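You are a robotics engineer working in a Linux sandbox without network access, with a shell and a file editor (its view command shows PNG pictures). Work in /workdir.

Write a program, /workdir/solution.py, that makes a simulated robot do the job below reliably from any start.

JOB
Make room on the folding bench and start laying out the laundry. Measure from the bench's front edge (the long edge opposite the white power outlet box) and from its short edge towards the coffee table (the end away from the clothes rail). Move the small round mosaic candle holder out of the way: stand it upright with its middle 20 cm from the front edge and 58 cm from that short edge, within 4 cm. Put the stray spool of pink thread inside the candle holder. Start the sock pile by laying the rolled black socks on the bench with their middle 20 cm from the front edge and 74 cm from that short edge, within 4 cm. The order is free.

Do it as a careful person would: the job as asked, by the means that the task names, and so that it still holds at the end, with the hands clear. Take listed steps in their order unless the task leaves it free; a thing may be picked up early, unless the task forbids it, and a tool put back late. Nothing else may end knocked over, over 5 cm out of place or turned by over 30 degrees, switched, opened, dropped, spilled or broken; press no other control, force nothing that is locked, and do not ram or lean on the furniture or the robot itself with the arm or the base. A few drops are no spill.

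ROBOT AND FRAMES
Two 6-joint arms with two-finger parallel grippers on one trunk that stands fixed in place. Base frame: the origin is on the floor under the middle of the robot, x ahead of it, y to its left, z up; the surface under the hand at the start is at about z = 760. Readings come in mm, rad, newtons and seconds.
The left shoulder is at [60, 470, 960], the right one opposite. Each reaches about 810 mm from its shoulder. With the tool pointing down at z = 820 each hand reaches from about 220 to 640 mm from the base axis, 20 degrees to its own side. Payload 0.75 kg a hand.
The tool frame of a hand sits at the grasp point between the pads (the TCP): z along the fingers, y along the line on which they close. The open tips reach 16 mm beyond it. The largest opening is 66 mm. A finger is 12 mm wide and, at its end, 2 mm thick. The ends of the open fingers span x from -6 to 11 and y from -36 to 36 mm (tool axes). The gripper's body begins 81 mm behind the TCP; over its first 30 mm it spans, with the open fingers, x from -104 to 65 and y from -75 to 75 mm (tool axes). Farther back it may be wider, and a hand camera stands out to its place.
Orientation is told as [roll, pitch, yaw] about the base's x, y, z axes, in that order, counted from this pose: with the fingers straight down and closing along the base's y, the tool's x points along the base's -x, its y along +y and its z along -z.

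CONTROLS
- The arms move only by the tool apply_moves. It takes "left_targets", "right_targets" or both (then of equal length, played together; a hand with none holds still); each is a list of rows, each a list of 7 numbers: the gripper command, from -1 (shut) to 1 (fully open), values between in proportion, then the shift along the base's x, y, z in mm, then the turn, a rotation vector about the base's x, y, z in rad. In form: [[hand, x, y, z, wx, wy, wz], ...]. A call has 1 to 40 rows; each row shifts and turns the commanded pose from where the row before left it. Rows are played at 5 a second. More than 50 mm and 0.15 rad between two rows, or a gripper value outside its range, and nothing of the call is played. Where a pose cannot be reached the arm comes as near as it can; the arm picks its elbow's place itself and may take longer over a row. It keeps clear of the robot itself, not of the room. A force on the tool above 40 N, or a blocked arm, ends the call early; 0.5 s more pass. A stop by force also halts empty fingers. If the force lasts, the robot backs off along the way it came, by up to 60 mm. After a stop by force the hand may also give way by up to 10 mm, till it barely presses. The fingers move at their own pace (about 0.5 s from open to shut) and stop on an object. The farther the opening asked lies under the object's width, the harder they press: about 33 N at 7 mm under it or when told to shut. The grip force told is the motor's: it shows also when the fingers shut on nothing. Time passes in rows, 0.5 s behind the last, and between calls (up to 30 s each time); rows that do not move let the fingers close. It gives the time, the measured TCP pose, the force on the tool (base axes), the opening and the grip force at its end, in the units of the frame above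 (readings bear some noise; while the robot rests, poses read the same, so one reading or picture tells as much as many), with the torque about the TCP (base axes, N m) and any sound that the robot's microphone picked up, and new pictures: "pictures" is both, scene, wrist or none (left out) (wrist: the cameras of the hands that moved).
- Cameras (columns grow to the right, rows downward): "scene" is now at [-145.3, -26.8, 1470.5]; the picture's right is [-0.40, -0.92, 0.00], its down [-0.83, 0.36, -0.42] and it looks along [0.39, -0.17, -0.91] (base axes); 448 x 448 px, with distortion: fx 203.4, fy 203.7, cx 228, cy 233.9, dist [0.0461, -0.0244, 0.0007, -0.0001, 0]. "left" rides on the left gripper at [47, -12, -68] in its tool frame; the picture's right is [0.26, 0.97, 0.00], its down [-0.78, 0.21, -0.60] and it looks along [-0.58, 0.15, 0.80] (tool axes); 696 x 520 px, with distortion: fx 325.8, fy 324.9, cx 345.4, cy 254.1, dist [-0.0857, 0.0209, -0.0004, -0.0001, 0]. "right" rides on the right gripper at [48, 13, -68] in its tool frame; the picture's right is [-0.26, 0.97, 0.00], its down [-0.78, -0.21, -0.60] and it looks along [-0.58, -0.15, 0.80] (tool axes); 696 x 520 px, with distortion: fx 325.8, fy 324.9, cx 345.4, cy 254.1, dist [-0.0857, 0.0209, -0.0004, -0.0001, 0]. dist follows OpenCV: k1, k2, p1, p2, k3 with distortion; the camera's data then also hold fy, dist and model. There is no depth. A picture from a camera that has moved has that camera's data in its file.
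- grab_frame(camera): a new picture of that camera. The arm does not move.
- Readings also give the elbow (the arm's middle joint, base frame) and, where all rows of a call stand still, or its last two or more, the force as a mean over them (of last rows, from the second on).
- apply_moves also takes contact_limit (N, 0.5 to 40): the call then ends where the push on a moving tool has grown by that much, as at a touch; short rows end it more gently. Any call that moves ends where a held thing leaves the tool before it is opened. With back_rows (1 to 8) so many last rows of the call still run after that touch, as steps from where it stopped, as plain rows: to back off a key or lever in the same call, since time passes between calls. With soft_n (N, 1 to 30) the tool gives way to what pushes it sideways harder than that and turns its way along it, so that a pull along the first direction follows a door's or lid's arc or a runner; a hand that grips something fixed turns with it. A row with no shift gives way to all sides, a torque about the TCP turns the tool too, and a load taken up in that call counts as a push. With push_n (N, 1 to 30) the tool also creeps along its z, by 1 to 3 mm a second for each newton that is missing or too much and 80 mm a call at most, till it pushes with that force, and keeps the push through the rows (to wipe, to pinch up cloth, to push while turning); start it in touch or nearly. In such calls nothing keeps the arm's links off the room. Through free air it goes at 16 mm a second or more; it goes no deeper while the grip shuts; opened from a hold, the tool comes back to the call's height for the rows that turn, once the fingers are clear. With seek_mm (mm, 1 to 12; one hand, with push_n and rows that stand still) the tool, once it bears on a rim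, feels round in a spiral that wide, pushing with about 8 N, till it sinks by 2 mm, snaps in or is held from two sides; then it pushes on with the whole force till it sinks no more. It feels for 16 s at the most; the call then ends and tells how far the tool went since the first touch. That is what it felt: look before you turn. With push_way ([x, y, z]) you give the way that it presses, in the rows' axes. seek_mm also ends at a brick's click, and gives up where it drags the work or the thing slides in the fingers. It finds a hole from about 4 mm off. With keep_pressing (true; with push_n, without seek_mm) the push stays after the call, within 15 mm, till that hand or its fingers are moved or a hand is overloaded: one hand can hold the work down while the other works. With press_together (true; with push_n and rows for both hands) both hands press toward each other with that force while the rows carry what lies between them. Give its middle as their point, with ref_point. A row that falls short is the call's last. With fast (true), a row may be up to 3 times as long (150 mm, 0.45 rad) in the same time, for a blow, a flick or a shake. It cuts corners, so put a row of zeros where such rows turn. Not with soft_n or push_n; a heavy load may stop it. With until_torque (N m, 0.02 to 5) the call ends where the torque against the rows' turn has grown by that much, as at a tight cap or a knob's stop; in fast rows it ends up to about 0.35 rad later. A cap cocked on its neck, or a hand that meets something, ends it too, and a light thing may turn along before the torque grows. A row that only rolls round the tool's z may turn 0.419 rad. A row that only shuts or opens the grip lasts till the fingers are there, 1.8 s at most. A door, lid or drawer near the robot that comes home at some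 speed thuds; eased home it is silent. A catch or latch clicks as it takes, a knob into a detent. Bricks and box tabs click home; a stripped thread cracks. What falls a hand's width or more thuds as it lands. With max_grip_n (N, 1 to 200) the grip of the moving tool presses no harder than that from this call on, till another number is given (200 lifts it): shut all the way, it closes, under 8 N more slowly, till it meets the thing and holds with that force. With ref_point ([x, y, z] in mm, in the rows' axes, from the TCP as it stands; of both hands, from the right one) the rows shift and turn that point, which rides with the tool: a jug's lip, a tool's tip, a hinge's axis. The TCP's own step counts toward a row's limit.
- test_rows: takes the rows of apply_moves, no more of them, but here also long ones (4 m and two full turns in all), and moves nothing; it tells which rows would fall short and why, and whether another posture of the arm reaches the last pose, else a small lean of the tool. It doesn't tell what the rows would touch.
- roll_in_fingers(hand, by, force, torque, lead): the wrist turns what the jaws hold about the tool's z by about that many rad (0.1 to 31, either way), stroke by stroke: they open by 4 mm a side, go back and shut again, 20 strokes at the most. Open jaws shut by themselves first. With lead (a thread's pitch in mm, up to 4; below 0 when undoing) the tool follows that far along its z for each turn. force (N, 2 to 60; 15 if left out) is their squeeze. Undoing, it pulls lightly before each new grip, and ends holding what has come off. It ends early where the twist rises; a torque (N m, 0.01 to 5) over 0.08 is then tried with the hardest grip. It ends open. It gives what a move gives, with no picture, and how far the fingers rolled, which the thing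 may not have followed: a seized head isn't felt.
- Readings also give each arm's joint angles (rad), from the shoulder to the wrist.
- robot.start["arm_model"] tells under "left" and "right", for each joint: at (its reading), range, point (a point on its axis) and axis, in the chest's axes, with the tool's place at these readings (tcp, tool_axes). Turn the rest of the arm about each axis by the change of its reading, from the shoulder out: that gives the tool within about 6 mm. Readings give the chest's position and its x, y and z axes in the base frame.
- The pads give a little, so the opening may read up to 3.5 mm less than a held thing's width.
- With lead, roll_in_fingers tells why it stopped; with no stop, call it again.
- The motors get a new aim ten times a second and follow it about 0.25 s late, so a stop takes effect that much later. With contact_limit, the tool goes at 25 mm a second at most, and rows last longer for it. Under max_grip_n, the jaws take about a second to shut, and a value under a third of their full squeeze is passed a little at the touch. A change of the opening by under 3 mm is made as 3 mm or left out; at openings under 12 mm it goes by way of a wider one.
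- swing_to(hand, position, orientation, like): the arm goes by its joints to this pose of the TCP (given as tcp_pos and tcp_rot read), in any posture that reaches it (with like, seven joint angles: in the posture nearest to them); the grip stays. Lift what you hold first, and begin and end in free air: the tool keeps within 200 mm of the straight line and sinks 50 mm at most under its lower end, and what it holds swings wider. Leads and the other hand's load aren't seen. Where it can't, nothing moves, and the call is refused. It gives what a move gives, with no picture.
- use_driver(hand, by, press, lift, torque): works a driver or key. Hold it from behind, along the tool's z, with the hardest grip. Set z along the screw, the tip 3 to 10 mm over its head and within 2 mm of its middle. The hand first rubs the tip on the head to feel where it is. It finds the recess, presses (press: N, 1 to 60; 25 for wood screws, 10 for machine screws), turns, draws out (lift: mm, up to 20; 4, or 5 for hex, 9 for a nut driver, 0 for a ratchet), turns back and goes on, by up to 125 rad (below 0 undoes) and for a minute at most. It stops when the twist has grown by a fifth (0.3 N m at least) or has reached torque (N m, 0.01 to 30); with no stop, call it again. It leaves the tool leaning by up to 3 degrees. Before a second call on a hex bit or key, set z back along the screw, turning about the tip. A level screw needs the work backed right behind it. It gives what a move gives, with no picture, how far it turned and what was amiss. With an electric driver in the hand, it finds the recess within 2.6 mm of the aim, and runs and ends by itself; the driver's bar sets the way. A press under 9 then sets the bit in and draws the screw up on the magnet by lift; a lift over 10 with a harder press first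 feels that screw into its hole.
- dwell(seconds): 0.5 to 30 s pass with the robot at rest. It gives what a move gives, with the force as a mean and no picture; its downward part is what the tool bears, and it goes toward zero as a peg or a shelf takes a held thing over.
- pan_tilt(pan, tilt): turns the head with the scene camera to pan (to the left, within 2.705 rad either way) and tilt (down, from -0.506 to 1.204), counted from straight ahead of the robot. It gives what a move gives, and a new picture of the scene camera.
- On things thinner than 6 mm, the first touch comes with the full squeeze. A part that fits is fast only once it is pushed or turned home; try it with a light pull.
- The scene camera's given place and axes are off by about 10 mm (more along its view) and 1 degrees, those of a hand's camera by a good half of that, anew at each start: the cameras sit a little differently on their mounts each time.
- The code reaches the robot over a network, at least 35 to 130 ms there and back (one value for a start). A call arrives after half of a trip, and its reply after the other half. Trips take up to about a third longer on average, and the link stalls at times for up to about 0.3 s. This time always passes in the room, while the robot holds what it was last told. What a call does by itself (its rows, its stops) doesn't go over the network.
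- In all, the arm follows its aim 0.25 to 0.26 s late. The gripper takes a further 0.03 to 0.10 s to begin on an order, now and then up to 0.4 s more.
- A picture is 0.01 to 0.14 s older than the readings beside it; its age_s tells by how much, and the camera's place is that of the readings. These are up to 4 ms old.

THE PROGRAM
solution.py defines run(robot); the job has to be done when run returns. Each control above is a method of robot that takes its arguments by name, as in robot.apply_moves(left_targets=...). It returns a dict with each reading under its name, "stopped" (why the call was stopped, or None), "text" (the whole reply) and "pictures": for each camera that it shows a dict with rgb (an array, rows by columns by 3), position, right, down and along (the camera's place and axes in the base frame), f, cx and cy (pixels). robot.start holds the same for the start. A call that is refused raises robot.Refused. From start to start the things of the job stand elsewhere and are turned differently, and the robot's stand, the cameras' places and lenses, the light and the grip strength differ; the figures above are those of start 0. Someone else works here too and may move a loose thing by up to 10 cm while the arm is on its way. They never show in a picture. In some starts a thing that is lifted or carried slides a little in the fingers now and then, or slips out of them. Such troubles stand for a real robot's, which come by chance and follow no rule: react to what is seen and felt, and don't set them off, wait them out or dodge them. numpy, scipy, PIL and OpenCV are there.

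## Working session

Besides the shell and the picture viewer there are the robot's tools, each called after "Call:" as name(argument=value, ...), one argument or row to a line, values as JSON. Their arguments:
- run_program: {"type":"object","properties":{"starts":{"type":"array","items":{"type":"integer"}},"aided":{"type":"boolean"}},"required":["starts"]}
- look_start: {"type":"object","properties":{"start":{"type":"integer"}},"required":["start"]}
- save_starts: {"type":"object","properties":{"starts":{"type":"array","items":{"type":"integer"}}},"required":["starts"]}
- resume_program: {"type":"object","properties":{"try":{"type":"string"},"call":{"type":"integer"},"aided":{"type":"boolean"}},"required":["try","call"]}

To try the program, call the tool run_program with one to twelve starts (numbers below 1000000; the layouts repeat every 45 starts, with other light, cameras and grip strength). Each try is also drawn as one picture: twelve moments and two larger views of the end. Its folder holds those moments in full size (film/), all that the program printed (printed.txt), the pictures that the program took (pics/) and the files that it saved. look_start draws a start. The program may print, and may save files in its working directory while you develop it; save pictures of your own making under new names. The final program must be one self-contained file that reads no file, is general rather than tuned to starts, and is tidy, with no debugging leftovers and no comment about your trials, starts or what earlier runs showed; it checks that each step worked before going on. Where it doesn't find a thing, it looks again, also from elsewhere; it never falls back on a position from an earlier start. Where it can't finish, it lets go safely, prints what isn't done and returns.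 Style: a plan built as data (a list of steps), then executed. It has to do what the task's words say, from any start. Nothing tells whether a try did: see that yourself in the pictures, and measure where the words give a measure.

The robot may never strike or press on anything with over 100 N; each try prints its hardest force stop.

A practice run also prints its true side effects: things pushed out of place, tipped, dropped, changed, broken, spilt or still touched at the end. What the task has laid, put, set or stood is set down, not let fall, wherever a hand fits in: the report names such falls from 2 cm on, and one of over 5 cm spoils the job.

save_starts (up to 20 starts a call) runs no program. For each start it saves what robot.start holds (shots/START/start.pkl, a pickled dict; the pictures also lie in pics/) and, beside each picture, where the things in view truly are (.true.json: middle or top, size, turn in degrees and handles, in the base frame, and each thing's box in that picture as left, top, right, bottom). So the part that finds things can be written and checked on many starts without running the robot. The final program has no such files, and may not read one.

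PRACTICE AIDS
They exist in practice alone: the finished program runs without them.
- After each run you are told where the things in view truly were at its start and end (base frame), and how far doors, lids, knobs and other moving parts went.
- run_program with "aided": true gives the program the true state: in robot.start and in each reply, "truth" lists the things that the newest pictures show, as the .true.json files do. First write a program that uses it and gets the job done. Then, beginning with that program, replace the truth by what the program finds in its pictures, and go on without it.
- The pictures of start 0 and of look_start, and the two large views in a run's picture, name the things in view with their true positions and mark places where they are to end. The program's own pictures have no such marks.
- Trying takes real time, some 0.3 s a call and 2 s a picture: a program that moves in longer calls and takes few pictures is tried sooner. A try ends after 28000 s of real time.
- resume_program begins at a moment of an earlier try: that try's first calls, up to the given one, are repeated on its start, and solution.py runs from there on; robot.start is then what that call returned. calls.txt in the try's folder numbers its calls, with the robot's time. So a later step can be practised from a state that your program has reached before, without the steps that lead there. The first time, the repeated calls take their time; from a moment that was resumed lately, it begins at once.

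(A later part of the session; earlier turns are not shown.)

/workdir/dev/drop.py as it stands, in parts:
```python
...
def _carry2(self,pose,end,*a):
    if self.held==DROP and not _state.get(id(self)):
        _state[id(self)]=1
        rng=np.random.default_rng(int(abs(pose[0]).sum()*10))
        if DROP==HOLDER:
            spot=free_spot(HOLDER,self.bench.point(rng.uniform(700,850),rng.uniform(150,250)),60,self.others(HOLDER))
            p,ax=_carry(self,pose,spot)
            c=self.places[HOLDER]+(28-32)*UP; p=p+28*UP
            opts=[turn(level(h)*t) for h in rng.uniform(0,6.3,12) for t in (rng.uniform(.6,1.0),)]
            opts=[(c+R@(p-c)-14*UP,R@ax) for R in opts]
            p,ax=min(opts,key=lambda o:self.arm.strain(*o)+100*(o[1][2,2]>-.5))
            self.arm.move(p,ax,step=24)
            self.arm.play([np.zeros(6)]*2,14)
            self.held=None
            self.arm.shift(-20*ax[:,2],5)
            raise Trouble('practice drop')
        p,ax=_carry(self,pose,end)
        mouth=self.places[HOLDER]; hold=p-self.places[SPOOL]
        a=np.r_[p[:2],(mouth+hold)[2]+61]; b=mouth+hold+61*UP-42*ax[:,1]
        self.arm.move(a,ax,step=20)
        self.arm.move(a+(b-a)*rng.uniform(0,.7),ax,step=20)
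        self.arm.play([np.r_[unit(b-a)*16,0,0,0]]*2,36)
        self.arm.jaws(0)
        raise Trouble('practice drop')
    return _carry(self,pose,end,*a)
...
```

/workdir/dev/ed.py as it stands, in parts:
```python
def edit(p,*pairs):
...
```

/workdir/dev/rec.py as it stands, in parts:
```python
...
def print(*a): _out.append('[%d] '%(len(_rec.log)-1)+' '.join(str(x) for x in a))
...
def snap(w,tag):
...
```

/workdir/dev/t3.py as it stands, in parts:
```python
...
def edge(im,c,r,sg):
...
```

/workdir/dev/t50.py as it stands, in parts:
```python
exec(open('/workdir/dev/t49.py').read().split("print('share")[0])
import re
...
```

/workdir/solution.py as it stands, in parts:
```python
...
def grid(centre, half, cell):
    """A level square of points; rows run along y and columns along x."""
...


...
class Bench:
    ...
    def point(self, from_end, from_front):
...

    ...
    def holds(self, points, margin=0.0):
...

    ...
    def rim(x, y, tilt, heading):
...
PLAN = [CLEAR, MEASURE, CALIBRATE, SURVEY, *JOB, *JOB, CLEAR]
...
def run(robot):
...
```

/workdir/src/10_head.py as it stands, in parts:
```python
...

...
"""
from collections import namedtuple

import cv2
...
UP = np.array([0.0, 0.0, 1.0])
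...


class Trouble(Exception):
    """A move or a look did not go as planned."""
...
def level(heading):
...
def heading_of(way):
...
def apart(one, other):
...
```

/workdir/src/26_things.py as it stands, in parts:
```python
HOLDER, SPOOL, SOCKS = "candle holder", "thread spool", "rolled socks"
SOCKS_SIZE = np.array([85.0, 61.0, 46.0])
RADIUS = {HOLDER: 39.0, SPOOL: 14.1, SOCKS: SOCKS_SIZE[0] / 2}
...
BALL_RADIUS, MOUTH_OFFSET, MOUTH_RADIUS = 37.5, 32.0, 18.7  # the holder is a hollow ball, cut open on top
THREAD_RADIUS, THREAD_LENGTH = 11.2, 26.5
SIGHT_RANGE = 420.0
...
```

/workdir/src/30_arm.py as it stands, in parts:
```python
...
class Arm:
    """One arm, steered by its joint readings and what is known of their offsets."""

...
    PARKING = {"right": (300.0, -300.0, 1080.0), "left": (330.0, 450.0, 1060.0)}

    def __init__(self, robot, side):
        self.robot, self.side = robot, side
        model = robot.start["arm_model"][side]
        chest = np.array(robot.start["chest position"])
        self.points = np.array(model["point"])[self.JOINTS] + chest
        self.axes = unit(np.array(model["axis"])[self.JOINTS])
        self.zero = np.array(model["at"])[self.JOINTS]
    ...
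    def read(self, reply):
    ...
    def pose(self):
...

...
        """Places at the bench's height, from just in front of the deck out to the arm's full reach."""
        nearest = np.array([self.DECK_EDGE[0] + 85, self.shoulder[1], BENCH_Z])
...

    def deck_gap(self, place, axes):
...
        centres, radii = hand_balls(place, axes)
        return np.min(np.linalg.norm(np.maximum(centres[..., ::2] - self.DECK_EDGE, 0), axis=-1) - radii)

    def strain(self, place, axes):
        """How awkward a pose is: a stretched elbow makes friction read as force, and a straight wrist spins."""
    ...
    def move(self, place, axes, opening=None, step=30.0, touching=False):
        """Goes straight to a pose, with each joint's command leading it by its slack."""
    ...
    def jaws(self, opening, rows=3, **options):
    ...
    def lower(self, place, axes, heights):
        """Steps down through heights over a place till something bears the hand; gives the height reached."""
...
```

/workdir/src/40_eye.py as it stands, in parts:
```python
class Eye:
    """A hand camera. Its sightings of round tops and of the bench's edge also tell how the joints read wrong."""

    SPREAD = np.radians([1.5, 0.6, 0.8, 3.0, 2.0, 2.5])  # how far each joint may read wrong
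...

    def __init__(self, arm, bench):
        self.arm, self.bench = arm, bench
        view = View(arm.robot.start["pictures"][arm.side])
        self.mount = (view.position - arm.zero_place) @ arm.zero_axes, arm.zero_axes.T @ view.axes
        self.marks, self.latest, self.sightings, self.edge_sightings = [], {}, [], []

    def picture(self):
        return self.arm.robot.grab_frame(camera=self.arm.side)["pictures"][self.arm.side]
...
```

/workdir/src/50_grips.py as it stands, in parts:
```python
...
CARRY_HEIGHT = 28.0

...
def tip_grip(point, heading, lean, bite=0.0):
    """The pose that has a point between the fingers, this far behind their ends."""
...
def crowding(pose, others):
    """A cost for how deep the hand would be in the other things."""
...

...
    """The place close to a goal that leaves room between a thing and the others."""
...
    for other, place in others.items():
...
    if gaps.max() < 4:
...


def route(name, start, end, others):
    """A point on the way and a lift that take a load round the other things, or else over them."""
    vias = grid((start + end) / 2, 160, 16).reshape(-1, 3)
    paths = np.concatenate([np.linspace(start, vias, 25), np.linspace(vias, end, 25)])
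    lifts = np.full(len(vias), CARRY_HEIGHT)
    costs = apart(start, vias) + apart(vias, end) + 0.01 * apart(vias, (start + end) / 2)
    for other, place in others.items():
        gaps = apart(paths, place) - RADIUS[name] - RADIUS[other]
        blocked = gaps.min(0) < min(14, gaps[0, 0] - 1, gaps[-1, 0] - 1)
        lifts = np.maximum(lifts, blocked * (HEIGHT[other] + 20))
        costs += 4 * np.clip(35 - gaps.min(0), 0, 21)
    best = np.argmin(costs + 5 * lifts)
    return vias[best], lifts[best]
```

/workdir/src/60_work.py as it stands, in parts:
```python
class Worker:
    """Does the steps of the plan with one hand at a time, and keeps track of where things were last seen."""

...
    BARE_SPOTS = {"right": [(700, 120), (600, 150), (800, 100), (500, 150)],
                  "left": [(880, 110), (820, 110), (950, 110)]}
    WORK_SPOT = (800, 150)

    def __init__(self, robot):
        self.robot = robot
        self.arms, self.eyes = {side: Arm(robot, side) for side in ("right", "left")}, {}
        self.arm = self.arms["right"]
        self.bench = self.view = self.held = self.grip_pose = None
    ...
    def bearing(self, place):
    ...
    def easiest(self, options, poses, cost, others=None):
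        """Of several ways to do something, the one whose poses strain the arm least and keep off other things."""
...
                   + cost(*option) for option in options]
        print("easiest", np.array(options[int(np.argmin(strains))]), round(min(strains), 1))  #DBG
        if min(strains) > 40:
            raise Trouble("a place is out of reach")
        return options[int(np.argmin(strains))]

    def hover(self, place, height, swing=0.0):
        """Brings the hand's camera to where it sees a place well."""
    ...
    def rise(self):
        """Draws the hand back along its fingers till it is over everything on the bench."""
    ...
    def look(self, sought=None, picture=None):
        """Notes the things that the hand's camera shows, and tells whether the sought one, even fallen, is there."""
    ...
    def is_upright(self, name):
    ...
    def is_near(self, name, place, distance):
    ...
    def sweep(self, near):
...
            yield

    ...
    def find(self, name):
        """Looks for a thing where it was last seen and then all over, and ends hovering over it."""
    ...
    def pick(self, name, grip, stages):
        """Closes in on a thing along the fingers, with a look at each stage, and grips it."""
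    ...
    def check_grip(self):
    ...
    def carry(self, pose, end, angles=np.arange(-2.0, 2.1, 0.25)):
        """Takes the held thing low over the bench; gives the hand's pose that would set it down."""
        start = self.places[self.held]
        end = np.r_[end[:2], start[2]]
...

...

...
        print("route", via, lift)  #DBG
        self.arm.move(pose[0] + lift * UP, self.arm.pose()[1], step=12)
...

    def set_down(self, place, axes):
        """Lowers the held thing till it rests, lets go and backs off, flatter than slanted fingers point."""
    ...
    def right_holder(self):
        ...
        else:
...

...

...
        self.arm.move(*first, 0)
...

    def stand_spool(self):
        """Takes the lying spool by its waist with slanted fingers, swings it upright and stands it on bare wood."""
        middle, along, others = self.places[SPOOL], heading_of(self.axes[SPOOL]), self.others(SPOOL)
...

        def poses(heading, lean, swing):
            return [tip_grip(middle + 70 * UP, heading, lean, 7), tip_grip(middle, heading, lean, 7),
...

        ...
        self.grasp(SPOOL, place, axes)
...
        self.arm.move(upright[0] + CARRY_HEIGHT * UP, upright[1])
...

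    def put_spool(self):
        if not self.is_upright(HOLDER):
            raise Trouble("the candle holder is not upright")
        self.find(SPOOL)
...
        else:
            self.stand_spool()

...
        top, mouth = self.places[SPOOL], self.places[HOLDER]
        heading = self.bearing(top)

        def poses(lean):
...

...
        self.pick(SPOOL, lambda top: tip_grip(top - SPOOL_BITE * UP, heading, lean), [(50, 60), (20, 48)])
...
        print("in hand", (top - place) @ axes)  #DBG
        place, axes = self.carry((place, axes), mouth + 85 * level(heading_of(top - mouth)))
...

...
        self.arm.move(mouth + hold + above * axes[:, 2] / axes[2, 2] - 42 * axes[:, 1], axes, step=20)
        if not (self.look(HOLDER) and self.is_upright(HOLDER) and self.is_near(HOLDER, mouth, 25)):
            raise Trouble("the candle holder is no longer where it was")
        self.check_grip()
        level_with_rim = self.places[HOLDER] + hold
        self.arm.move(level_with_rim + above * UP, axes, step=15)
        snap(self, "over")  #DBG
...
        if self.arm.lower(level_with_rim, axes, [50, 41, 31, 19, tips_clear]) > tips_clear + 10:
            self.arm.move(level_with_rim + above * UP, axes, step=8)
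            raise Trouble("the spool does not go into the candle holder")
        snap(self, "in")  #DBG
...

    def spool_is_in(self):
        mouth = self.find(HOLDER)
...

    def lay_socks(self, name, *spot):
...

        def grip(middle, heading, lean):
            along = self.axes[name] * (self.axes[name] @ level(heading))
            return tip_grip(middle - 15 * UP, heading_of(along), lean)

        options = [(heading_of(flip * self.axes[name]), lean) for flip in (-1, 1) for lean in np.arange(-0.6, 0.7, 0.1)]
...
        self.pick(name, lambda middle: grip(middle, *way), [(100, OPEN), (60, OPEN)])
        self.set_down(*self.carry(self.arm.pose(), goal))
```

```bash
cd /workdir && python3 - <<'E'
import sys; sys.path.insert(0,'/workdir/dev')
from ed import edit
edit('10_head.py',("from collections import namedtuple\n",'''"""Stands the candle holder aside on the bench, puts the spool into it and starts the sock pile.

The head camera measures the bench. A hand camera finds the things, guides the fingers in and checks each
result; what it sees also corrects the arm's joint readings. PLAN, at the end, lists the steps that run() does.
Lengths are in mm and angles in rad, in the base frame. A "spot" on the bench is a pair of distances: from its
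coffee table end and from its front edge.
"""
from collections import namedtuple
'''),
("""UNKNOWN = np.zeros(3)
OPEN = 66.0
TIP = 16.0
""","""UNKNOWN = np.zeros(3)  # stands for an axis that does not show
OPEN = 66.0  # the jaws' largest opening
TIP = 16.0  # how far the fingertips reach beyond the TCP
"""))
edit('26_things.py',("HEIGHT = {HOLDER: 68.0, SPOOL: 41.0, SOCKS: SOCKS_SIZE[2]}","HEIGHT = {HOLDER: 68.0, SPOOL: 41.0, SOCKS: SOCKS_SIZE[2]}  # the spool's is to the middle of its top flange"),
("= 37.5, 32.0, 18.7\n","= 37.5, 32.0, 18.7  # the holder is a hollow ball, cut open on top\n"))
edit('50_grips.py',("""WALL_GRIP_REACH = 705.0
RELEASE_SLANT = 0.65
PAD_MIDDLE = 3.5
SPOOL_BITE = 5.0
""","""WALL_GRIP_REACH = 705.0  # how far from its shoulder a hand takes the holder well
RELEASE_SLANT = 0.65  # the fingers' slant at which the pinched holder hangs upright
PAD_MIDDLE = 3.5  # the middle of a fingertip, along the tool's x
SPOOL_BITE = 5.0  # how far the fingertips reach down the standing spool
"""))
edit('30_arm.py',("""    JOINTS = [0, 1, 3, 4, 5, 6]
    REACH, SPAN, HAND_LENGTH, ELBOW_CRANK = 810.0, 606.0, 200.0, 0.2
    DECK_EDGE = np.array([175.0, 825.0])
""","""    JOINTS = [0, 1, 3, 4, 5, 6]  # the six of the seven readings that move
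    REACH, SPAN, HAND_LENGTH = 810.0, 606.0, 200.0  # shoulder to TCP, shoulder to wrist, wrist to TCP
    ELBOW_CRANK = 0.2  # the elbow's reading with the arm stretched
    DECK_EDGE = np.array([175.0, 825.0])  # x and z of the front edge of the deck that the arms stand on
"""),('''"""How far the hand keeps from the deck that the arms stand on."""''','''"""How far the hand keeps from the deck."""'''),
("def spots_in_range(self, spacing):\n        \"\"\"Spots at","def places_in_range(self, spacing):\n        \"\"\"Places at"),
("""        spots = grid(nearest, 6 * spacing, spacing).reshape(-1, 3)
        return spots[(spots[:, 0] >= nearest[0]) & (apart(spots, self.shoulder) < self.REACH)]""",
"""        places = grid(nearest, 6 * spacing, spacing).reshape(-1, 3)
        return places[(places[:, 0] >= nearest[0]) & (apart(places, self.shoulder) < self.REACH)]"""))
edit('40_eye.py',("2.0, 2.5])\n    SIZE_RANGE = 260.0\n","2.0, 2.5])  # how far each joint may read wrong\n    SIZE_RANGE = 260.0  # up to here a top's seeming size tells its distance\n"))
edit('50_grips.py',(("def free_spot(","def route("),'''def free_place(name, goal, leeway, others):
    """The place close to a goal that leaves room between a thing and the others."""
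    choices = grid(goal, leeway, 4).reshape(-1, 3)
    gaps = np.full(len(choices), 25.0)
    for other, place in others.items():
        gaps = np.minimum(gaps, apart(choices, place) - RADIUS[name] - RADIUS[other])
    if gaps.max() < 4:
        raise Trouble("there is no room to set it down")
    return choices[np.argmax(gaps - 0.3 * apart(choices, goal))]


'''))
s=open('src/60_work.py').read().replace('free_spot','free_place'); open('src/60_work.py','w').write(s)
edit('60_work.py',
("""nearest spots first, pausing at each.\"\"\"
        spots = self.arm.spots_in_range(150)
        for spot in sorted(spots[self.bench.holds(spots, -30)], key=lambda spot: apart(spot, near)):
            self.hover(spot, 210)""","""nearest places first, pausing at each.\"\"\"
        places = self.arm.places_in_range(150)
        places = places[self.bench.holds(places, -30)]
        for place in places[np.argsort(apart(places, near))]:
            self.hover(place, 210)"""),
("""        strains = [cost(*option) + sum(self.arm.strain(*pose) + crowding(pose, others or {}) for pose in poses(*option))
                   for option in options]
""","""        strains = [sum(self.arm.strain(*pose) + crowding(pose, others or {}) for pose in poses(*option))
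                   + cost(*option) for option in options]
"""),
("""lambda angle: 0.3 * angle ** 2,
                              self.others(self.held))""","""lambda angle: 0.3 * angle ** 2, self.others(self.held))"""),
("""        spot = free_place(HOLDER, self.bench.point(*self.WORK_SPOT)""","""        stand = free_place(HOLDER, self.bench.point(*self.WORK_SPOT)"""),
("tip_grip(spot + CARRY_HEIGHT * UP","tip_grip(stand + CARRY_HEIGHT * UP"),("tip_grip(spot, heading + swing","tip_grip(stand, heading + swing"),("heading, 0, 7), spot, [swing / 2])","heading, 0, 7), stand, [swing / 2])"),
(("    def put_spool(self):","    def spool_is_in"),'''    def put_spool(self):
        if not self.is_upright(HOLDER):
            raise Trouble("the candle holder is not upright")
        self.find(SPOOL)
        if self.is_upright(SPOOL):
            self.sink_spool(*self.fetch_spool())
        else:
            self.stand_spool()

    def fetch_spool(self):
        """Takes the spool by its top flange to beside the holder; gives the hand's pose, counted from that flange."""
        top, mouth = self.places[SPOOL], self.places[HOLDER]
        heading = self.bearing(top)

        def poses(lean):
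            return [tip_grip(place + 30 * UP, self.bearing(place), lean) for place in (top, mouth)]

        lean, = self.easiest(np.c_[0:1.1:0.1], poses, lambda lean: 10 * lean)
        self.pick(SPOOL, lambda top: tip_grip(top - SPOOL_BITE * UP, heading, lean), [(50, 60), (20, 48)])
        top, mouth, (place, axes) = self.places[SPOOL], self.places[HOLDER], self.arm.pose()
        self.places[SPOOL] = top - axes[:, 1] * ((top - place) @ axes[:, 1])  # the jaws have centred it
        print("in hand", (top - place) @ axes)  #DBG
        place, axes = self.carry((place, axes), mouth + 85 * level(heading_of(top - mouth)))
        return place - self.places[SPOOL], axes

    def sink_spool(self, hold, axes):
        """Sights the mouth past the held spool, and lowers the spool in till the fingers are at the rim."""
        mouth, above = self.places[HOLDER], HEIGHT[SPOOL] + 20
        self.arm.move(np.r_[self.places[SPOOL][:2], mouth[2] + above] + hold, axes, step=20)
        self.arm.move(mouth + hold + above * axes[:, 2] / axes[2, 2] - 42 * axes[:, 1], axes, step=20)
        if not (self.look(HOLDER) and self.is_upright(HOLDER) and self.is_near(HOLDER, mouth, 25)):
            raise Trouble("the candle holder is no longer where it was")
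        self.check_grip()
        level_with_rim = self.places[HOLDER] + hold
        self.arm.move(level_with_rim + above * UP, axes, step=15)
        snap(self, "over")  #DBG
        tips_clear = SPOOL_BITE + 1.5 + 5 * np.hypot(*axes[:2, 2])
        if self.arm.lower(level_with_rim, axes, [50, 41, 31, 19, tips_clear]) > tips_clear + 10:
            self.arm.move(level_with_rim + above * UP, axes, step=8)
            raise Trouble("the spool does not go into the candle holder")
        snap(self, "in")  #DBG
        for height in tips_clear + np.array([0, 5, 10]):  # higher, if the rim keeps the jaws from opening
            self.arm.move(level_with_rim + height * UP, axes, touching=True)
            self.arm.jaws(32)
            self.arm.jaws(18)
            if self.arm.width < 21:
                break
        self.held = None
        del self.places[SPOOL]
        snap(self, "released")  #DBG
        self.rise()

'''),
(("    def lay_socks(self",None),'''    def lay_socks(self, name, *spot):
        middle, others = self.find(name), self.others(name)
        goal = free_place(name, self.bench.point(*spot), 8, others)

        def grip(middle, heading, lean):
            along = self.axes[name] * (self.axes[name] @ level(heading))
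            return tip_grip(middle - 15 * UP, heading_of(along), lean)

        options = [(heading_of(flip * self.axes[name]), lean) for flip in (-1, 1) for lean in np.arange(-0.6, 0.7, 0.1)]
        way = self.easiest(options, lambda *way: [grip(middle, *way)], lambda _, lean: 10 * lean ** 2, others)
        self.pick(name, lambda middle: grip(middle, *way), [(100, OPEN), (60, OPEN)])
        self.set_down(*self.carry(self.arm.pose(), goal))
'''),
("np.arange(-0.4, 0.9, 0.1)[:, None]","np.c_[-0.4:0.9:0.1]"),
("(-0.1, 0.7), (-0.3, 1.2)])\n","(-0.1, 0.7), (-0.3, 1.2)])  # pan and tilt\n    # Spots in the strip of bare wood along the front edge, between the two arms.\n"))
E
cat > dev/final.py <<'E'
import glob,re,os
heads={'20_view':'Cameras','25_sight':'Outlines: the fingers and round tops','26_things':'Recognising the three things','27_bench':'Measuring the bench','28_fallen':'Recognising things that have tipped over','30_arm':'The arms and their cameras','50_grips':'Grips and ways','60_work':'The steps','70_plan':'The plan'}
parts=[]
for f in sorted(glob.glob('/workdir/src/*.py')):
    t='\n'.join(l for l in open(f).read().split('\n') if '#DBG' not in l).strip('\n')
    h=heads.get(os.path.basename(f)[:-3])
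    parts.append((f'# ---- {h} ----\n\n' if h else '')+t)
open('/workdir/solution.py','w').write('\n\n\n'.join(parts)+'\n')
E
python3 dev/final.py; python3 -c "import solution"; wc solution.py; awk 'length>120{print FILENAME":"FNR": "length}' solution.py; grep -nE "print|snap|truth|open\(|DBG|err\(" solution.py; python3 -m pyflakes solution.py 2>&1 | head; python3 - <<'E'
import ast,collections,re
s=open('/workdir/solution.py').read(); t=ast.parse(s)
words=collections.Counter(re.findall(r'\w+',s))
names=set()
for n in ast.walk(t):
    if isinstance(n,(ast.FunctionDef,ast.ClassDef)): names.add(n.name)
    if isinstance(n,ast.Name) and isinstance(n.ctx,ast.Store): names.add(n.id)
    if isinstance(n,ast.Attribute) and isinstance(n.ctx,ast.Store): names.add(n.attr)
print('once:',[n for n in names if words[n]==1])
for f in ast.walk(t):
    if isinstance(f,ast.FunctionDef):
        st={n.id for n in ast.walk(f) if isinstance(n,ast.Name) and isinstance(n.ctx,ast.Store)}|{a.arg for a in f.args.args}
        ld={n.id for n in ast.walk(f) if isinstance(n,ast.Name) and isinstance(n.ctx,ast.Load)}
        if st-ld-{'_'}: print(f.name,st-ld)
E
```

```text
 1264  7500 62018 solution.py
280:    holes = ndimage.percentile_filter(shade, 25, footprint=ring) > 1.28 * shade
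1255:            print(f"While trying to {step.words}: {trouble}")
1264:    print("Not done: " + "; ".join(undone) if undone else "All done.")
python3.13: No module named pyflakes
once: []
```

```bash
cd /workdir && sed -i 's/free_spot/free_place/' dev/drop.py && sed -n 1,60p solution.py && sed -n '/^# ---- The steps/,$p' solution.py
```

```text
"""Stands the candle holder aside on the bench, puts the spool into it and starts the sock pile.

The head camera measures the bench. A hand camera finds the things, guides the fingers in and checks each
result; what it sees also corrects the arm's joint readings. PLAN, at the end, lists the steps that run() does.
Lengths are in mm and angles in rad, in the base frame. A "spot" on the bench is a pair of distances: from its
coffee table end and from its front edge.
"""
from collections import namedtuple

import cv2
import numpy as np
from scipy import ndimage
from scipy.optimize import least_squares
from scipy.spatial.transform import Rotation
from scipy.stats import siegelslopes

BENCH_Z = 760.0
UP = np.array([0.0, 0.0, 1.0])
UNKNOWN = np.zeros(3)  # stands for an axis that does not show
OPEN = 66.0  # the jaws' largest opening
TIP = 16.0  # how far the fingertips reach beyond the TCP


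class Trouble(Exception):
    """A move or a look did not go as planned."""


def turn(vector):
    return cv2.Rodrigues(np.asarray(vector, float))[0]


def turn_between(start, end):
    return Rotation.from_matrix(end @ start.T).as_rotvec()


def unit(vector):
    return vector / np.linalg.norm(vector, axis=-1, keepdims=True)


def level(heading):
    return np.array([np.cos(heading), np.sin(heading), 0.0])


def heading_of(way):
    return np.arctan2(way[1], way[0])


def apart(one, other):
    return np.linalg.norm((one - other)[..., :2], axis=-1)


def tool_axes(heading, lean=0.0, roll=0.0):
    """Fingers down, leaning toward the heading, or rolled so that they point to its left."""
    return turn(UP * heading) @ turn([0, -lean, 0]) @ turn([roll, 0, 0]) @ np.diag([-1.0, 1.0, -1.0])


# ---- Cameras ----

class View:
    """A picture together with the place and axes of the camera that took it."""
# ---- The steps ----

class Worker:
    """Does the steps of the plan with one hand at a time, and keeps track of where things were last seen."""

    HEAD_VIEWS = np.array([(-1.3, 1.2), (-1.3, 0.6), (-0.8, 0.9), (-0.1, 0.7), (-0.3, 1.2)])  # pan and tilt
    # Spots in the strip of bare wood along the front edge, between the two arms.
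    BARE_SPOTS = {"right": [(700, 120), (600, 150), (800, 100), (500, 150)],
                  "left": [(880, 110), (820, 110), (950, 110)]}
    WORK_SPOT = (800, 150)

    def __init__(self, robot):
        self.robot = robot
        self.arms, self.eyes = {side: Arm(robot, side) for side in ("right", "left")}, {}
        self.arm = self.arms["right"]
        self.bench = self.view = self.held = self.grip_pose = None
        self.head_pictures = []
        self.places, self.axes = {}, {}

    @property
    def eye(self):
        return self.eyes[self.arm.side]

    # Moving about

    def bearing(self, place):
        return heading_of(place - self.arm.shoulder)

    def easiest(self, options, poses, cost, others=None):
        """Of several ways to do something, the one whose poses strain the arm least and keep off other things."""
        strains = [sum(self.arm.strain(*pose) + crowding(pose, others or {}) for pose in poses(*option))
                   + cost(*option) for option in options]
        if min(strains) > 40:
            raise Trouble("a place is out of reach")
        return options[int(np.argmin(strains))]

    def hover(self, place, height, swing=0.0):
        """Brings the hand's camera to where it sees a place well."""
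        heading = self.bearing(place)

        def poses(back, lean):
            axes = tool_axes(heading, lean) @ turn(-swing * UP)
            return [(np.r_[place[:2], BENCH_Z + height] - back * level(heading), axes)]

        options = [((height - 60) * np.tan(lean + ahead), lean)
                   for lean in np.arange(0, 1.0, 0.15) for ahead in (0, 0.2)]
        best = self.easiest(options, poses, lambda back, lean: lean + back / 100)
        self.rise()
        self.arm.move(*poses(*best)[0], OPEN, step=40)

    def rise(self):
        """Draws the hand back along its fingers till it is over everything on the bench."""
        place, axes = self.arm.pose()
        if place[2] < BENCH_Z + 110:
            self.arm.shift(-axes[:, 2] * min((BENCH_Z + 125 - place[2]) / -axes[2, 2], 130), 12)

    def clear_hands(self):
        self.rise()
        for arm in self.arms.values():
            if not arm.is_parked():
                arm.park()

    def hands_are_clear(self):
        return all(arm.is_parked() for arm in self.arms.values())

    def use_hand(self, side):
        """Goes on with this hand, once the other one is out of its way."""
        if side != self.arm.side:
            self.clear_hands()
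            self.arm = self.arms[side]

    # Looking

    def measure_bench(self):
        """Looks over the bench with the head camera, from slightly other angles each time."""
        for pan, tilt in self.HEAD_VIEWS - 0.02 * len(self.head_pictures):
            self.head_pictures.append(self.robot.pan_tilt(pan=float(pan), tilt=float(tilt))["pictures"]["scene"])
        self.bench = find_bench(self.head_pictures)

    def bench_is_measured(self):
        return self.bench is not None

    def seat_camera(self):
        """Finds how the hand's camera sits, by the fingers as they show against the wood."""
        eye, pictures = Eye(self.arm, self.bench), []
        for spot in self.BARE_SPOTS[self.arm.side]:
            self.hover(self.bench.point(*spot), 170)
            pictures.append(eye.picture())
            if eye.find_mount(pictures):
                self.eyes[self.arm.side] = eye
                self.look(picture=pictures[-1])
                return
        raise Trouble("the fingers do not show clearly")

    def camera_is_seated(self):
        return self.arm.side in self.eyes

    def look(self, sought=None, picture=None):
        """Notes the things that the hand's camera shows, and tells whether the sought one, even fallen, is there."""
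        picture = picture or self.eye.picture()
        self.eye.note_edge(self.eye.view(picture))
        view = self.eye.view(picture)
        near = view.drop(view.position + view.rays([view.lens[0, 2], 150])[0], BENCH_Z + 40)
        area = near, min(1.2 * np.linalg.norm(near - view.position), 320), self.bench
        seen = set()
        for name in RINGS:
            top = name != self.held and find_top(view, name, *area)
            found = None
            if top and not self.is_in_holder(name, top[0]):
                centre, scale, shows_well = top
                sight = (centre - view.position) @ view.axes / scale
                found = self.eye.note_top(name, sight) if shows_well else centre, UP
                view = self.eye.view(picture)
            elif name == sought:
                found = FALLEN[name](view, *area)
            if found and not self.is_in_holder(name, found[0]):
                self.places[name], self.axes[name] = found
                seen.add(name)
        found = self.held != SOCKS and find_socks(view, *area)
        if found and not self.is_in_holder(SOCKS, found[0]):
            self.places[SOCKS], self.axes[SOCKS] = found
            seen.add(SOCKS)
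        self.view = view
        return sought in seen

    def is_in_holder(self, name, place):
        return name != HOLDER and self.is_near(HOLDER, place, 40)

    def is_upright(self, name):
        return self.axes[name][2] == 1

    def is_near(self, name, place, distance):
        return name in self.places and apart(self.places[name], place) < distance

    def others(self, name):
        return {other: place for other, place in self.places.items() if other != name}

    def sweep(self, near):
        """Takes the camera over all of the bench that is within reach, nearest places first, pausing at each."""
        places = self.arm.places_in_range(150)
        places = places[self.bench.holds(places, -30)]
        for place in places[np.argsort(apart(places, near))]:
            self.hover(place, 210)
            yield

    def survey(self):
        """Looks over the bench till each of the things has been seen."""
        for _ in self.sweep(self.bench.point(*self.WORK_SPOT)):
            self.look()
            if self.all_are_seen():
                return

    def all_are_seen(self):
        return len(self.places) == len(HANDLING)

    def find(self, name):
        """Looks for a thing where it was last seen and then all over, and ends hovering over it."""
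        def is_there():
            self.hover(self.places[name], 150)
            return self.look(name)

        if name in self.places and is_there():
            return self.places[name]
        for _ in self.sweep(self.places.get(name, self.bench.point(*self.WORK_SPOT))):
            if self.look(name) and is_there():
                return self.places[name]
        self.places.pop(name, None)
        raise Trouble(f"the {name} cannot be found")

    # Handling

    def pick(self, name, grip, stages):
        """Closes in on a thing along the fingers, with a look at each stage, and grips it."""
        for back, opening in stages:
            aim, axis = self.places[name], self.axes[name]
            place, axes = grip(aim)
            self.arm.move(place - back * axes[:, 2], axes, opening, step=25)
            if not (self.look(name) and self.is_near(name, aim, 6 + back / 5) and abs(axis @ self.axes[name]) > 0.9):
                raise Trouble(f"the {name} is no longer where it was")
        self.grasp(name, *grip(self.places[name]))

    def grasp(self, name, place, axes):
        """Makes the last move in, once more if the soft joints miss it, and shuts the fingers."""
        self.arm.move(place, axes, step=9, touching=True)
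        if 3.5 < self.arm.miss(place) < 9:
            self.arm.move(place, axes, touching=True)
        if self.arm.miss(place) > 9:
            raise Trouble(f"the fingers do not get round the {name}")
        self.arm.jaws(0, rows=5, max_grip_n=HANDLING[name].squeeze)
        self.held, self.grip_pose = name, self.arm.pose()
        self.check_grip()

    def check_grip(self):
        if self.arm.width < HANDLING[self.held].least_width:
            raise Trouble(f"the {self.held} is not in the fingers")

    def carry(self, pose, end, angles=np.arange(-2.0, 2.1, 0.25)):
        """Takes the held thing low over the bench; gives the hand's pose that would set it down."""
        start = self.places[self.held]
        end = np.r_[end[:2], start[2]]
        via, lift = route(self.held, start, end, self.others(self.held))
        part = apart(start, via) / (apart(start, via) + apart(via, end) + 1e-6)
        legs = [(via + lift * UP, part), (end + lift * UP, 1), (end, 1)]

        def poses(angle):
            return [carried(pose, start, point, share * angle) for point, share in legs]

        angle, = self.easiest(np.c_[angles], poses, lambda angle: 0.3 * angle ** 2, self.others(self.held))
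        self.arm.move(pose[0] + lift * UP, self.arm.pose()[1], step=12)
        self.check_grip()
        for waypoint in poses(angle)[:-1]:
            self.arm.move(*waypoint, step=24)
            self.check_grip()
        self.places[self.held] = end
        return poses(angle)[-1]

    def set_down(self, place, axes):
        """Lowers the held thing till it rests, lets go and backs off, flatter than slanted fingers point."""
        self.arm.lower(place, axes, np.arange(14.0, -2 if self.held == SOCKS else -16, -3))
        name, self.held = self.held, None
        self.arm.jaws(HANDLING[name].release_width, max_grip_n=200)
        self.arm.shift(-20 * unit(axes[:, 2] * [1, 1, 0.55]), 4)
        self.rise()

    def let_go(self):
        """After a mishap: sets down what is still held, and gets the hand out from among the things."""
        if self.held:
            place, axes = self.arm.pose()
            lift = (place - self.grip_pose[0]) * UP
            holding = self.arm.width >= HANDLING[self.held].least_width
            if holding and lift[2] > CARRY_HEIGHT + 15:
                place, axes = self.grip_pose[0] + lift, self.grip_pose[1]
                self.arm.move(place, axes, step=24)
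            self.places[self.held] = np.r_[place[:2], self.places[self.held][2]]
            if holding:
                self.set_down(place - lift, axes)
            self.held = None
        self.rise()
        self.arm.unwind()

    # The job

    def is_at(self, name, *spot):
        """Whether a thing is seen, upright, well within the tolerance of its spot on the bench."""
        goal = self.bench.point(*spot)
        if not self.is_near(name, goal, 60):
            return False
        self.find(name)
        return self.is_near(name, goal, 20) and (name == SOCKS or self.is_upright(name))

    def stand_holder(self, name, *spot):
        mouth = self.find(name)
        if not self.is_upright(name):
            self.right_holder()
        elif apart(mouth, self.arm.shoulder) > max(WALL_GRIP_REACH, apart(mouth, self.arms["left"].shoulder)):
            self.pass_holder()
        else:
            self.move_holder(free_place(name, self.bench.point(*spot), 8, self.others(name)))

    def pass_holder(self):
        """The left hand brings the holder along the bench to where the right one can take it."""
        self.use_hand("left")
        if not self.camera_is_seated():
            self.seat_camera()
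        from_end, _ = self.bench.measure(self.find(HOLDER))
        if self.is_upright(HOLDER):
            self.move_holder(free_place(HOLDER, self.bench.point(from_end - 150, 100), 28, self.others(HOLDER)))

    def move_holder(self, goal):
        mouth = self.places[HOLDER]
        options = [(self.bearing(mouth) + swing, side, slant) for swing in np.arange(-2.0, 2.1, 0.25)
                   for side in (-1, 1) for slant in np.arange(0.58, 1.0, 0.06)]
        azimuth, side, slant = self.easiest(options, lambda *way: [wall_grip(mouth, *way)],
                                            lambda *way: 90 * (way[2] - 0.58) ** 2)
        self.pick(HOLDER, lambda top: wall_grip(top, azimuth, side, slant), [(65, 40), (36, 26 - 16 * slant)])
        hanging = self.arm.pose()[0], wall_grip(mouth, azimuth, side, RELEASE_SLANT)[1]
        self.set_down(*self.carry(hanging, goal))

    def right_holder(self):
        """Looks round the tipped holder for its mouth, and rolls it back onto its foot with the shut fingers."""
        for ahead, swing in ((0, 0), (50, -1.7), (-50, 0), (50, 1.7)):
            ball = self.places[HOLDER]
            self.hover(ball + ahead * level(self.bearing(ball)), 150, swing)
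            if self.look(HOLDER) and self.axes[HOLDER] @ unit(self.view.position - ball) > 0.42:
                break
        else:
            del self.places[HOLDER]
            raise Trouble("the mouth of the tipped candle holder does not show")
        if self.axes[HOLDER][2] > 0.85:
            return
        path, heading = hook_path(self.places[HOLDER], self.axes[HOLDER]), self.bearing(ball)

        def poses(lean):
            return [tip_grip(point, heading, lean, 18) for point in path]

        first, *rest = poses(*self.easiest(np.c_[-0.4:0.9:0.1], poses, lambda lean: 40 * lean ** 2))
        self.arm.move(*first, 0)
        for pose in rest:
            self.arm.move(*pose, step=6, touching=True)
        self.places[HOLDER] = path[-1]

    def stand_spool(self):
        """Takes the lying spool by its waist with slanted fingers, swings it upright and stands it on bare wood."""
        middle, along, others = self.places[SPOOL], heading_of(self.axes[SPOOL]), self.others(SPOOL)
        stand = free_place(HOLDER, self.bench.point(*self.WORK_SPOT), 60, others) + HEIGHT[SPOOL] / 2 * UP

        def poses(heading, lean, swing):
            return [tip_grip(middle + 70 * UP, heading, lean, 7), tip_grip(middle, heading, lean, 7),
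                    tip_grip(stand + CARRY_HEIGHT * UP, heading + swing / 2, 0, 7),
                    tip_grip(stand, heading + swing, lean - np.sign(lean) * np.pi / 2, 7)]

        options = [(along + flip, lean, swing) for flip in (0, np.pi) for lean in (-0.75, -0.6, 0.6, 0.75)
                   for swing in np.arange(-2.0, 2.1, 0.25)]
        heading, lean, swing = self.easiest(options, poses, lambda _, lean, swing: swing ** 2 - 9 * abs(lean), others)
        above, (place, axes), _, upright = poses(heading, lean, swing)
        self.arm.move(*above, step=25)
        self.arm.move(place + 20 * UP, axes, step=25)
        self.grasp(SPOOL, place, axes)
        self.carry(tip_grip(middle, heading, 0, 7), stand, [swing / 2])
        self.arm.move(upright[0] + CARRY_HEIGHT * UP, upright[1])
        self.set_down(*upright)

    def put_spool(self):
        if not self.is_upright(HOLDER):
            raise Trouble("the candle holder is not upright")
        self.find(SPOOL)
        if self.is_upright(SPOOL):
            self.sink_spool(*self.fetch_spool())
        else:
            self.stand_spool()

    def fetch_spool(self):
        """Takes the spool by its top flange to beside the holder; gives the hand's pose, counted from that flange."""
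        top, mouth = self.places[SPOOL], self.places[HOLDER]
        heading = self.bearing(top)

        def poses(lean):
            return [tip_grip(place + 30 * UP, self.bearing(place), lean) for place in (top, mouth)]

        lean, = self.easiest(np.c_[0:1.1:0.1], poses, lambda lean: 10 * lean)
        self.pick(SPOOL, lambda top: tip_grip(top - SPOOL_BITE * UP, heading, lean), [(50, 60), (20, 48)])
        top, mouth, (place, axes) = self.places[SPOOL], self.places[HOLDER], self.arm.pose()
        self.places[SPOOL] = top - axes[:, 1] * ((top - place) @ axes[:, 1])  # the jaws have centred it
        place, axes = self.carry((place, axes), mouth + 85 * level(heading_of(top - mouth)))
        return place - self.places[SPOOL], axes

    def sink_spool(self, hold, axes):
        """Sights the mouth past the held spool, and lowers the spool in till the fingers are at the rim."""
        mouth, above = self.places[HOLDER], HEIGHT[SPOOL] + 20
        self.arm.move(np.r_[self.places[SPOOL][:2], mouth[2] + above] + hold, axes, step=20)
        self.arm.move(mouth + hold + above * axes[:, 2] / axes[2, 2] - 42 * axes[:, 1], axes, step=20)
        if not (self.look(HOLDER) and self.is_upright(HOLDER) and self.is_near(HOLDER, mouth, 25)):
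            raise Trouble("the candle holder is no longer where it was")
        self.check_grip()
        level_with_rim = self.places[HOLDER] + hold
        self.arm.move(level_with_rim + above * UP, axes, step=15)
        tips_clear = SPOOL_BITE + 1.5 + 5 * np.hypot(*axes[:2, 2])
        if self.arm.lower(level_with_rim, axes, [50, 41, 31, 19, tips_clear]) > tips_clear + 10:
            self.arm.move(level_with_rim + above * UP, axes, step=8)
            raise Trouble("the spool does not go into the candle holder")
        for height in tips_clear + np.array([0, 5, 10]):  # higher, if the rim keeps the jaws from opening
            self.arm.move(level_with_rim + height * UP, axes, touching=True)
            self.arm.jaws(32)
            self.arm.jaws(18)
            if self.arm.width < 21:
                break
        self.held = None
        del self.places[SPOOL]
        self.rise()

    def spool_is_in(self):
        mouth = self.find(HOLDER)
        elsewhere = SPOOL in self.places and not self.is_in_holder(SPOOL, self.places[SPOOL])
        return self.is_upright(HOLDER) and not elsewhere and shows_spool(self.view, mouth)

    def lay_socks(self, name, *spot):
        middle, others = self.find(name), self.others(name)
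        goal = free_place(name, self.bench.point(*spot), 8, others)

        def grip(middle, heading, lean):
            along = self.axes[name] * (self.axes[name] @ level(heading))
            return tip_grip(middle - 15 * UP, heading_of(along), lean)

        options = [(heading_of(flip * self.axes[name]), lean) for flip in (-1, 1) for lean in np.arange(-0.6, 0.7, 0.1)]
        way = self.easiest(options, lambda *way: [grip(middle, *way)], lambda _, lean: 10 * lean ** 2, others)
        self.pick(name, lambda middle: grip(middle, *way), [(100, OPEN), (60, OPEN)])
        self.set_down(*self.carry(self.arm.pose(), goal))


# ---- The plan ----

Step = namedtuple("Step", "words act check arguments attempts needs")

CLEAR = Step("take the hands away", Worker.clear_hands, Worker.hands_are_clear, (), 2, None)
MEASURE = Step("measure the bench", Worker.measure_bench, Worker.bench_is_measured, (), 3, None)
CALIBRATE = Step("calibrate the hand camera", Worker.seat_camera, Worker.camera_is_seated, (), 2, MEASURE)
SURVEY = Step("see all three things", Worker.survey, Worker.all_are_seen, (), 1, CALIBRATE)
JOB = [
    Step("stand the candle holder in its place", Worker.stand_holder, Worker.is_at, (HOLDER, 580, 200), 5, CALIBRATE),
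    Step("put the spool into the candle holder", Worker.put_spool, Worker.spool_is_in, (), 5, CALIBRATE),
    Step("lay the socks in their place", Worker.lay_socks, Worker.is_at, (SOCKS, 740, 200), 5, CALIBRATE),
]
# A step whose check holds is passed over, so the second round only mends what is undone or was disturbed.
PLAN = [CLEAR, MEASURE, CALIBRATE, SURVEY, *JOB, *JOB, CLEAR]


def carry_out(worker, step):
    """Does a step over till its check holds, and tells whether it does."""
    for attempt in range(step.attempts + 1):
        try:
            worker.let_go()
            worker.use_hand("right")
            if step.check(worker, *step.arguments):
                return True
            if attempt < step.attempts:
                step.act(worker, *step.arguments)
        except (Trouble, worker.robot.Refused) as trouble:
            print(f"While trying to {step.words}: {trouble}")
    return False


def run(robot):
    worker, done = Worker(robot), {}
    for step in PLAN:
        done[step] = (step.needs is None or done[step.needs]) and carry_out(worker, step)
    undone = [step.words for step in done if not done[step]]
    print("Not done: " + "; ".join(undone) if undone else "All done.")
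```

```bash
cd /workdir && ls && wc -l solution.py && python3 -c "import solution; print('ok')" && sed -n 1,200p solution.py
```

```text
dev
pics
runs
shots
solution.py
src
start0
view
1264 solution.py
ok
"""Stands the candle holder aside on the bench, puts the spool into it and starts the sock pile.

The head camera measures the bench. A hand camera finds the things, guides the fingers in and checks each
result; what it sees also corrects the arm's joint readings. PLAN, at the end, lists the steps that run() does.
Lengths are in mm and angles in rad, in the base frame. A "spot" on the bench is a pair of distances: from its
coffee table end and from its front edge.
"""
from collections import namedtuple

import cv2
import numpy as np
from scipy import ndimage
from scipy.optimize import least_squares
from scipy.spatial.transform import Rotation
from scipy.stats import siegelslopes

BENCH_Z = 760.0
UP = np.array([0.0, 0.0, 1.0])
UNKNOWN = np.zeros(3)  # stands for an axis that does not show
OPEN = 66.0  # the jaws' largest opening
TIP = 16.0  # how far the fingertips reach beyond the TCP


class Trouble(Exception):
    """A move or a look did not go as planned."""


def turn(vector):
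    return cv2.Rodrigues(np.asarray(vector, float))[0]


def turn_between(start, end):
    return Rotation.from_matrix(end @ start.T).as_rotvec()


def unit(vector):
    return vector / np.linalg.norm(vector, axis=-1, keepdims=True)


def level(heading):
    return np.array([np.cos(heading), np.sin(heading), 0.0])


def heading_of(way):
    return np.arctan2(way[1], way[0])


def apart(one, other):
    return np.linalg.norm((one - other)[..., :2], axis=-1)


def tool_axes(heading, lean=0.0, roll=0.0):
    """Fingers down, leaning toward the heading, or rolled so that they point to its left."""
    return turn(UP * heading) @ turn([0, -lean, 0]) @ turn([roll, 0, 0]) @ np.diag([-1.0, 1.0, -1.0])


# ---- Cameras ----

class View:
    """A picture together with the place and axes of the camera that took it."""

    def __init__(self, picture, position=None, axes=None):
        self.rgb = picture["rgb"].astype(np.float32)
        self.lens = np.array([[picture["f"], 0, picture["cx"]],
                              [0, picture.get("fy", picture["f"]), picture["cy"]], [0, 0, 1.0]])
        self.dist = np.array(picture.get("dist", np.zeros(5)), float)
        self.position = np.array(picture["position"]) if position is None else position
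        self.axes = np.transpose([picture[k] for k in ("right", "down", "along")]) if axes is None else axes
        self.clear = np.ones(self.rgb.shape[:2], np.uint8)

    def pixels(self, points):
        local = (np.asarray(points) - self.position) @ self.axes
        x, y = np.moveaxis(local[..., :2] / np.maximum(local[..., 2:], 1.0), -1, 0)
        k1, k2, p1, p2, k3 = self.dist
        r = np.minimum(x * x + y * y, 2.8)
        gain = 1 + r * (k1 + r * (k2 + r * k3))
        bent = np.stack([x * gain + 2 * p1 * x * y + p2 * (r + 2 * x * x),
                         y * gain + 2 * p2 * x * y + p1 * (r + 2 * y * y)], -1)
        return bent * np.diag(self.lens)[:2] + self.lens[:2, 2]

    def rays(self, pixels):
        flat = cv2.undistortPoints(np.array(pixels, float).reshape(-1, 1, 2), self.lens, self.dist)[:, 0]
        return unit(np.c_[flat, np.ones(len(flat))]) @ self.axes.T

    def drop(self, points, height):
        """Where the lines of sight through the points meet a level plane."""
        sight = np.asarray(points) - self.position
        return self.position + sight * (height - self.position[2]) / sight[..., 2:]

    def sample(self, points):
        """The colours at a grid of points, and which of them are in plain sight."""
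        where = np.clip(self.pixels(points), -9, 5000).astype(np.float32)
        return (cv2.remap(self.rgb, where, None, cv2.INTER_LINEAR),
                cv2.remap(self.clear, where, None, cv2.INTER_NEAREST) > 0)

    def hide(self, points, margin=0):
        """Marks what lies behind the convex hull of the points as out of sight."""
        hull = cv2.convexHull(np.clip(self.pixels(points), -4000, 4000).astype(np.int32))
        cv2.fillConvexPoly(self.clear, hull, 0)
        cv2.polylines(self.clear, [hull], True, 0, 2 * margin + 1)


def grid(centre, half, cell):
    """A level square of points; rows run along y and columns along x."""
    steps = np.arange(-half, half + cell / 2, cell)
    x, y = np.meshgrid(steps, steps)
    return centre + np.stack([x, y, 0 * x], -1)


# ---- Outlines: the fingers and round tops ----

def finger_corners(side, width, back):
    """The corners of one finger's cross section, this far behind its tip, in tool axes."""
    near, far = 8.7 + 0.203 * back, -1.3 - 0.363 * back
    inner, outer = side * (width / 2 + 0.102 * back), side * (width / 2 + 1.7 + 0.437 * back)
    return np.array([[x, y, TIP - back] for x, y in ((near, outer), (near, inner), (far, inner), (far, outer))])


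def locate_camera(view, width):
    """Corrects a hand camera's pose, given in tool axes, by the outline of the open fingers."""
    points, ways = [], []
    for side in (-1, 1):
        tip, middle, root = (finger_corners(side, width, back) for back in (0, 28, 40))
        for start, end in ((middle[0], tip[0]), (tip[1], tip[2]), (tip[2], root[2])):
            points += list(np.linspace(start, end, 12)[1:-1])
            ways += [-side * unit(end - start)] * 10
    points, ways = np.array(points) - view.position, np.array(ways)
    grey = ndimage.gaussian_filter(view.rgb.mean(2), 1) + 8

    def outline(shift, twist=(0, 0, 0)):
        here, ahead = (view.pixels(view.position + (p - shift[..., None, :]) @ turn(twist))
                       for p in (points, points + ways))
        return here, unit(ahead - here)[..., ::-1] * [1, -1]

    def shade(pixels):
        return ndimage.map_coordinates(grey, [pixels[..., 1], pixels[..., 0]], order=1, mode="nearest")

    def misfit(error, edges, outward):
        gaps = ((outline(error[:3], error[3:] / 100)[0] - edges) * outward).sum(1)
        return np.r_[gaps / 0.3, error[3:]]

    shifts = np.stack(np.meshgrid(*[np.arange(-20, 20.1, 1.25)] * 3), -1).reshape(-1, 3)
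    here, outward = outline(shifts)
    contrast = np.clip(np.log(shade(here + 5 * outward) / shade(here - 5 * outward)), -0.6, 0.6)
    error = np.r_[shifts[contrast.mean(1).argmax()], 0, 0, 0]
    for span in (10, 4):
        here, outward = outline(error[:3], error[3:] / 100)
        across = here[:, None] + outward[:, None] * np.arange(-span, span, 0.2)[:, None]
        edges = across[range(len(here)), ndimage.gaussian_filter1d(shade(across), 4, order=1).argmax(1)]
        fit = least_squares(misfit, error, args=(edges, outward), loss="soft_l1")
        error = fit.x
    if np.mean(np.abs(fit.fun) < 2.5) < 0.75:
        return None
    return view.position + error[:3], turn(error[3:] / 100) @ view.axes


def darkness(rgb):
    return -np.log(np.minimum(rgb.max(-1), 70) + 14)


def paleness(rgb):
    return np.sqrt(np.maximum(rgb[..., 2] - 0.4 * rgb[..., 0], 0) + 6) / 3


def ring_candidates(view, shade, centre, half, radius):
    """Places in a level plane where the shade falls off all round a disc of about this radius."""
    points = grid(centre, half + 1.3 * radius, 1.25)
    rgb, clear = view.sample(points)
    slope = np.array([ndimage.gaussian_filter(shade(rgb), 1.2, order=order) for order in ((1, 0), (0, 1))])
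    slope *= ndimage.binary_erosion(clear, iterations=2) / (np.hypot(*slope) + 0.03)
    offsets = np.mgrid[-24:25, -24:25] * 1.25
    distance = np.hypot(*offsets) + 1e-6
    score = 0
    for size in radius * np.array([0.8, 0.9, 1.0, 1.1, 1.2]):
        band = np.exp(-(distance - size) ** 2)
        kernels = -offsets / distance * band / band.sum()
        score = np.maximum(score, sum(cv2.filter2D(s, -1, k) for s, k in zip(slope, kernels)))
    peaks = (score == ndimage.maximum_filter(score, 7)) & (score > 0.28)
    return points[peaks][np.argsort(-score[peaks])[:8]]


def ring_points(centre, radii, count=72):
    angles = np.arange(count) * 2 * np.pi / count
    return centre + np.c_[np.cos(angles), np.sin(angles), 0 * angles][:, None] * np.asarray(radii)[:, None]


def fit_ring(view, shade, centre, radius):
    """Fits a level circle to an edge; gives its centre, its radius and the share of it that shows."""
    picks = np.random.default_rng(0).integers(0, 1000, (120, 3))
    share = 0.0
    for span in (0.36, 0.14):
        points = ring_points(centre, radius * np.linspace(1 - span, 1 + span, 81))
        rgb, clear = view.sample(points)
        pixel = np.linalg.norm(centre - view.position) / view.lens[0, 0]
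        slope = ndimage.gaussian_filter1d(shade(rgb), 32 * pixel / (span * radius), order=1, mode="nearest")
        edges = points[range(len(points)), slope.argmin(1), :2][clear.all(1)] - centre[:2]
        if len(edges) < 20:
            return centre, radius, 0.0
        terms, squares = np.c_[2 * edges, np.ones(len(edges))], (edges ** 2).sum(1)
        trials = (np.linalg.pinv(terms[picks % len(edges)]) @ squares[picks % len(edges), None])[..., 0]
```

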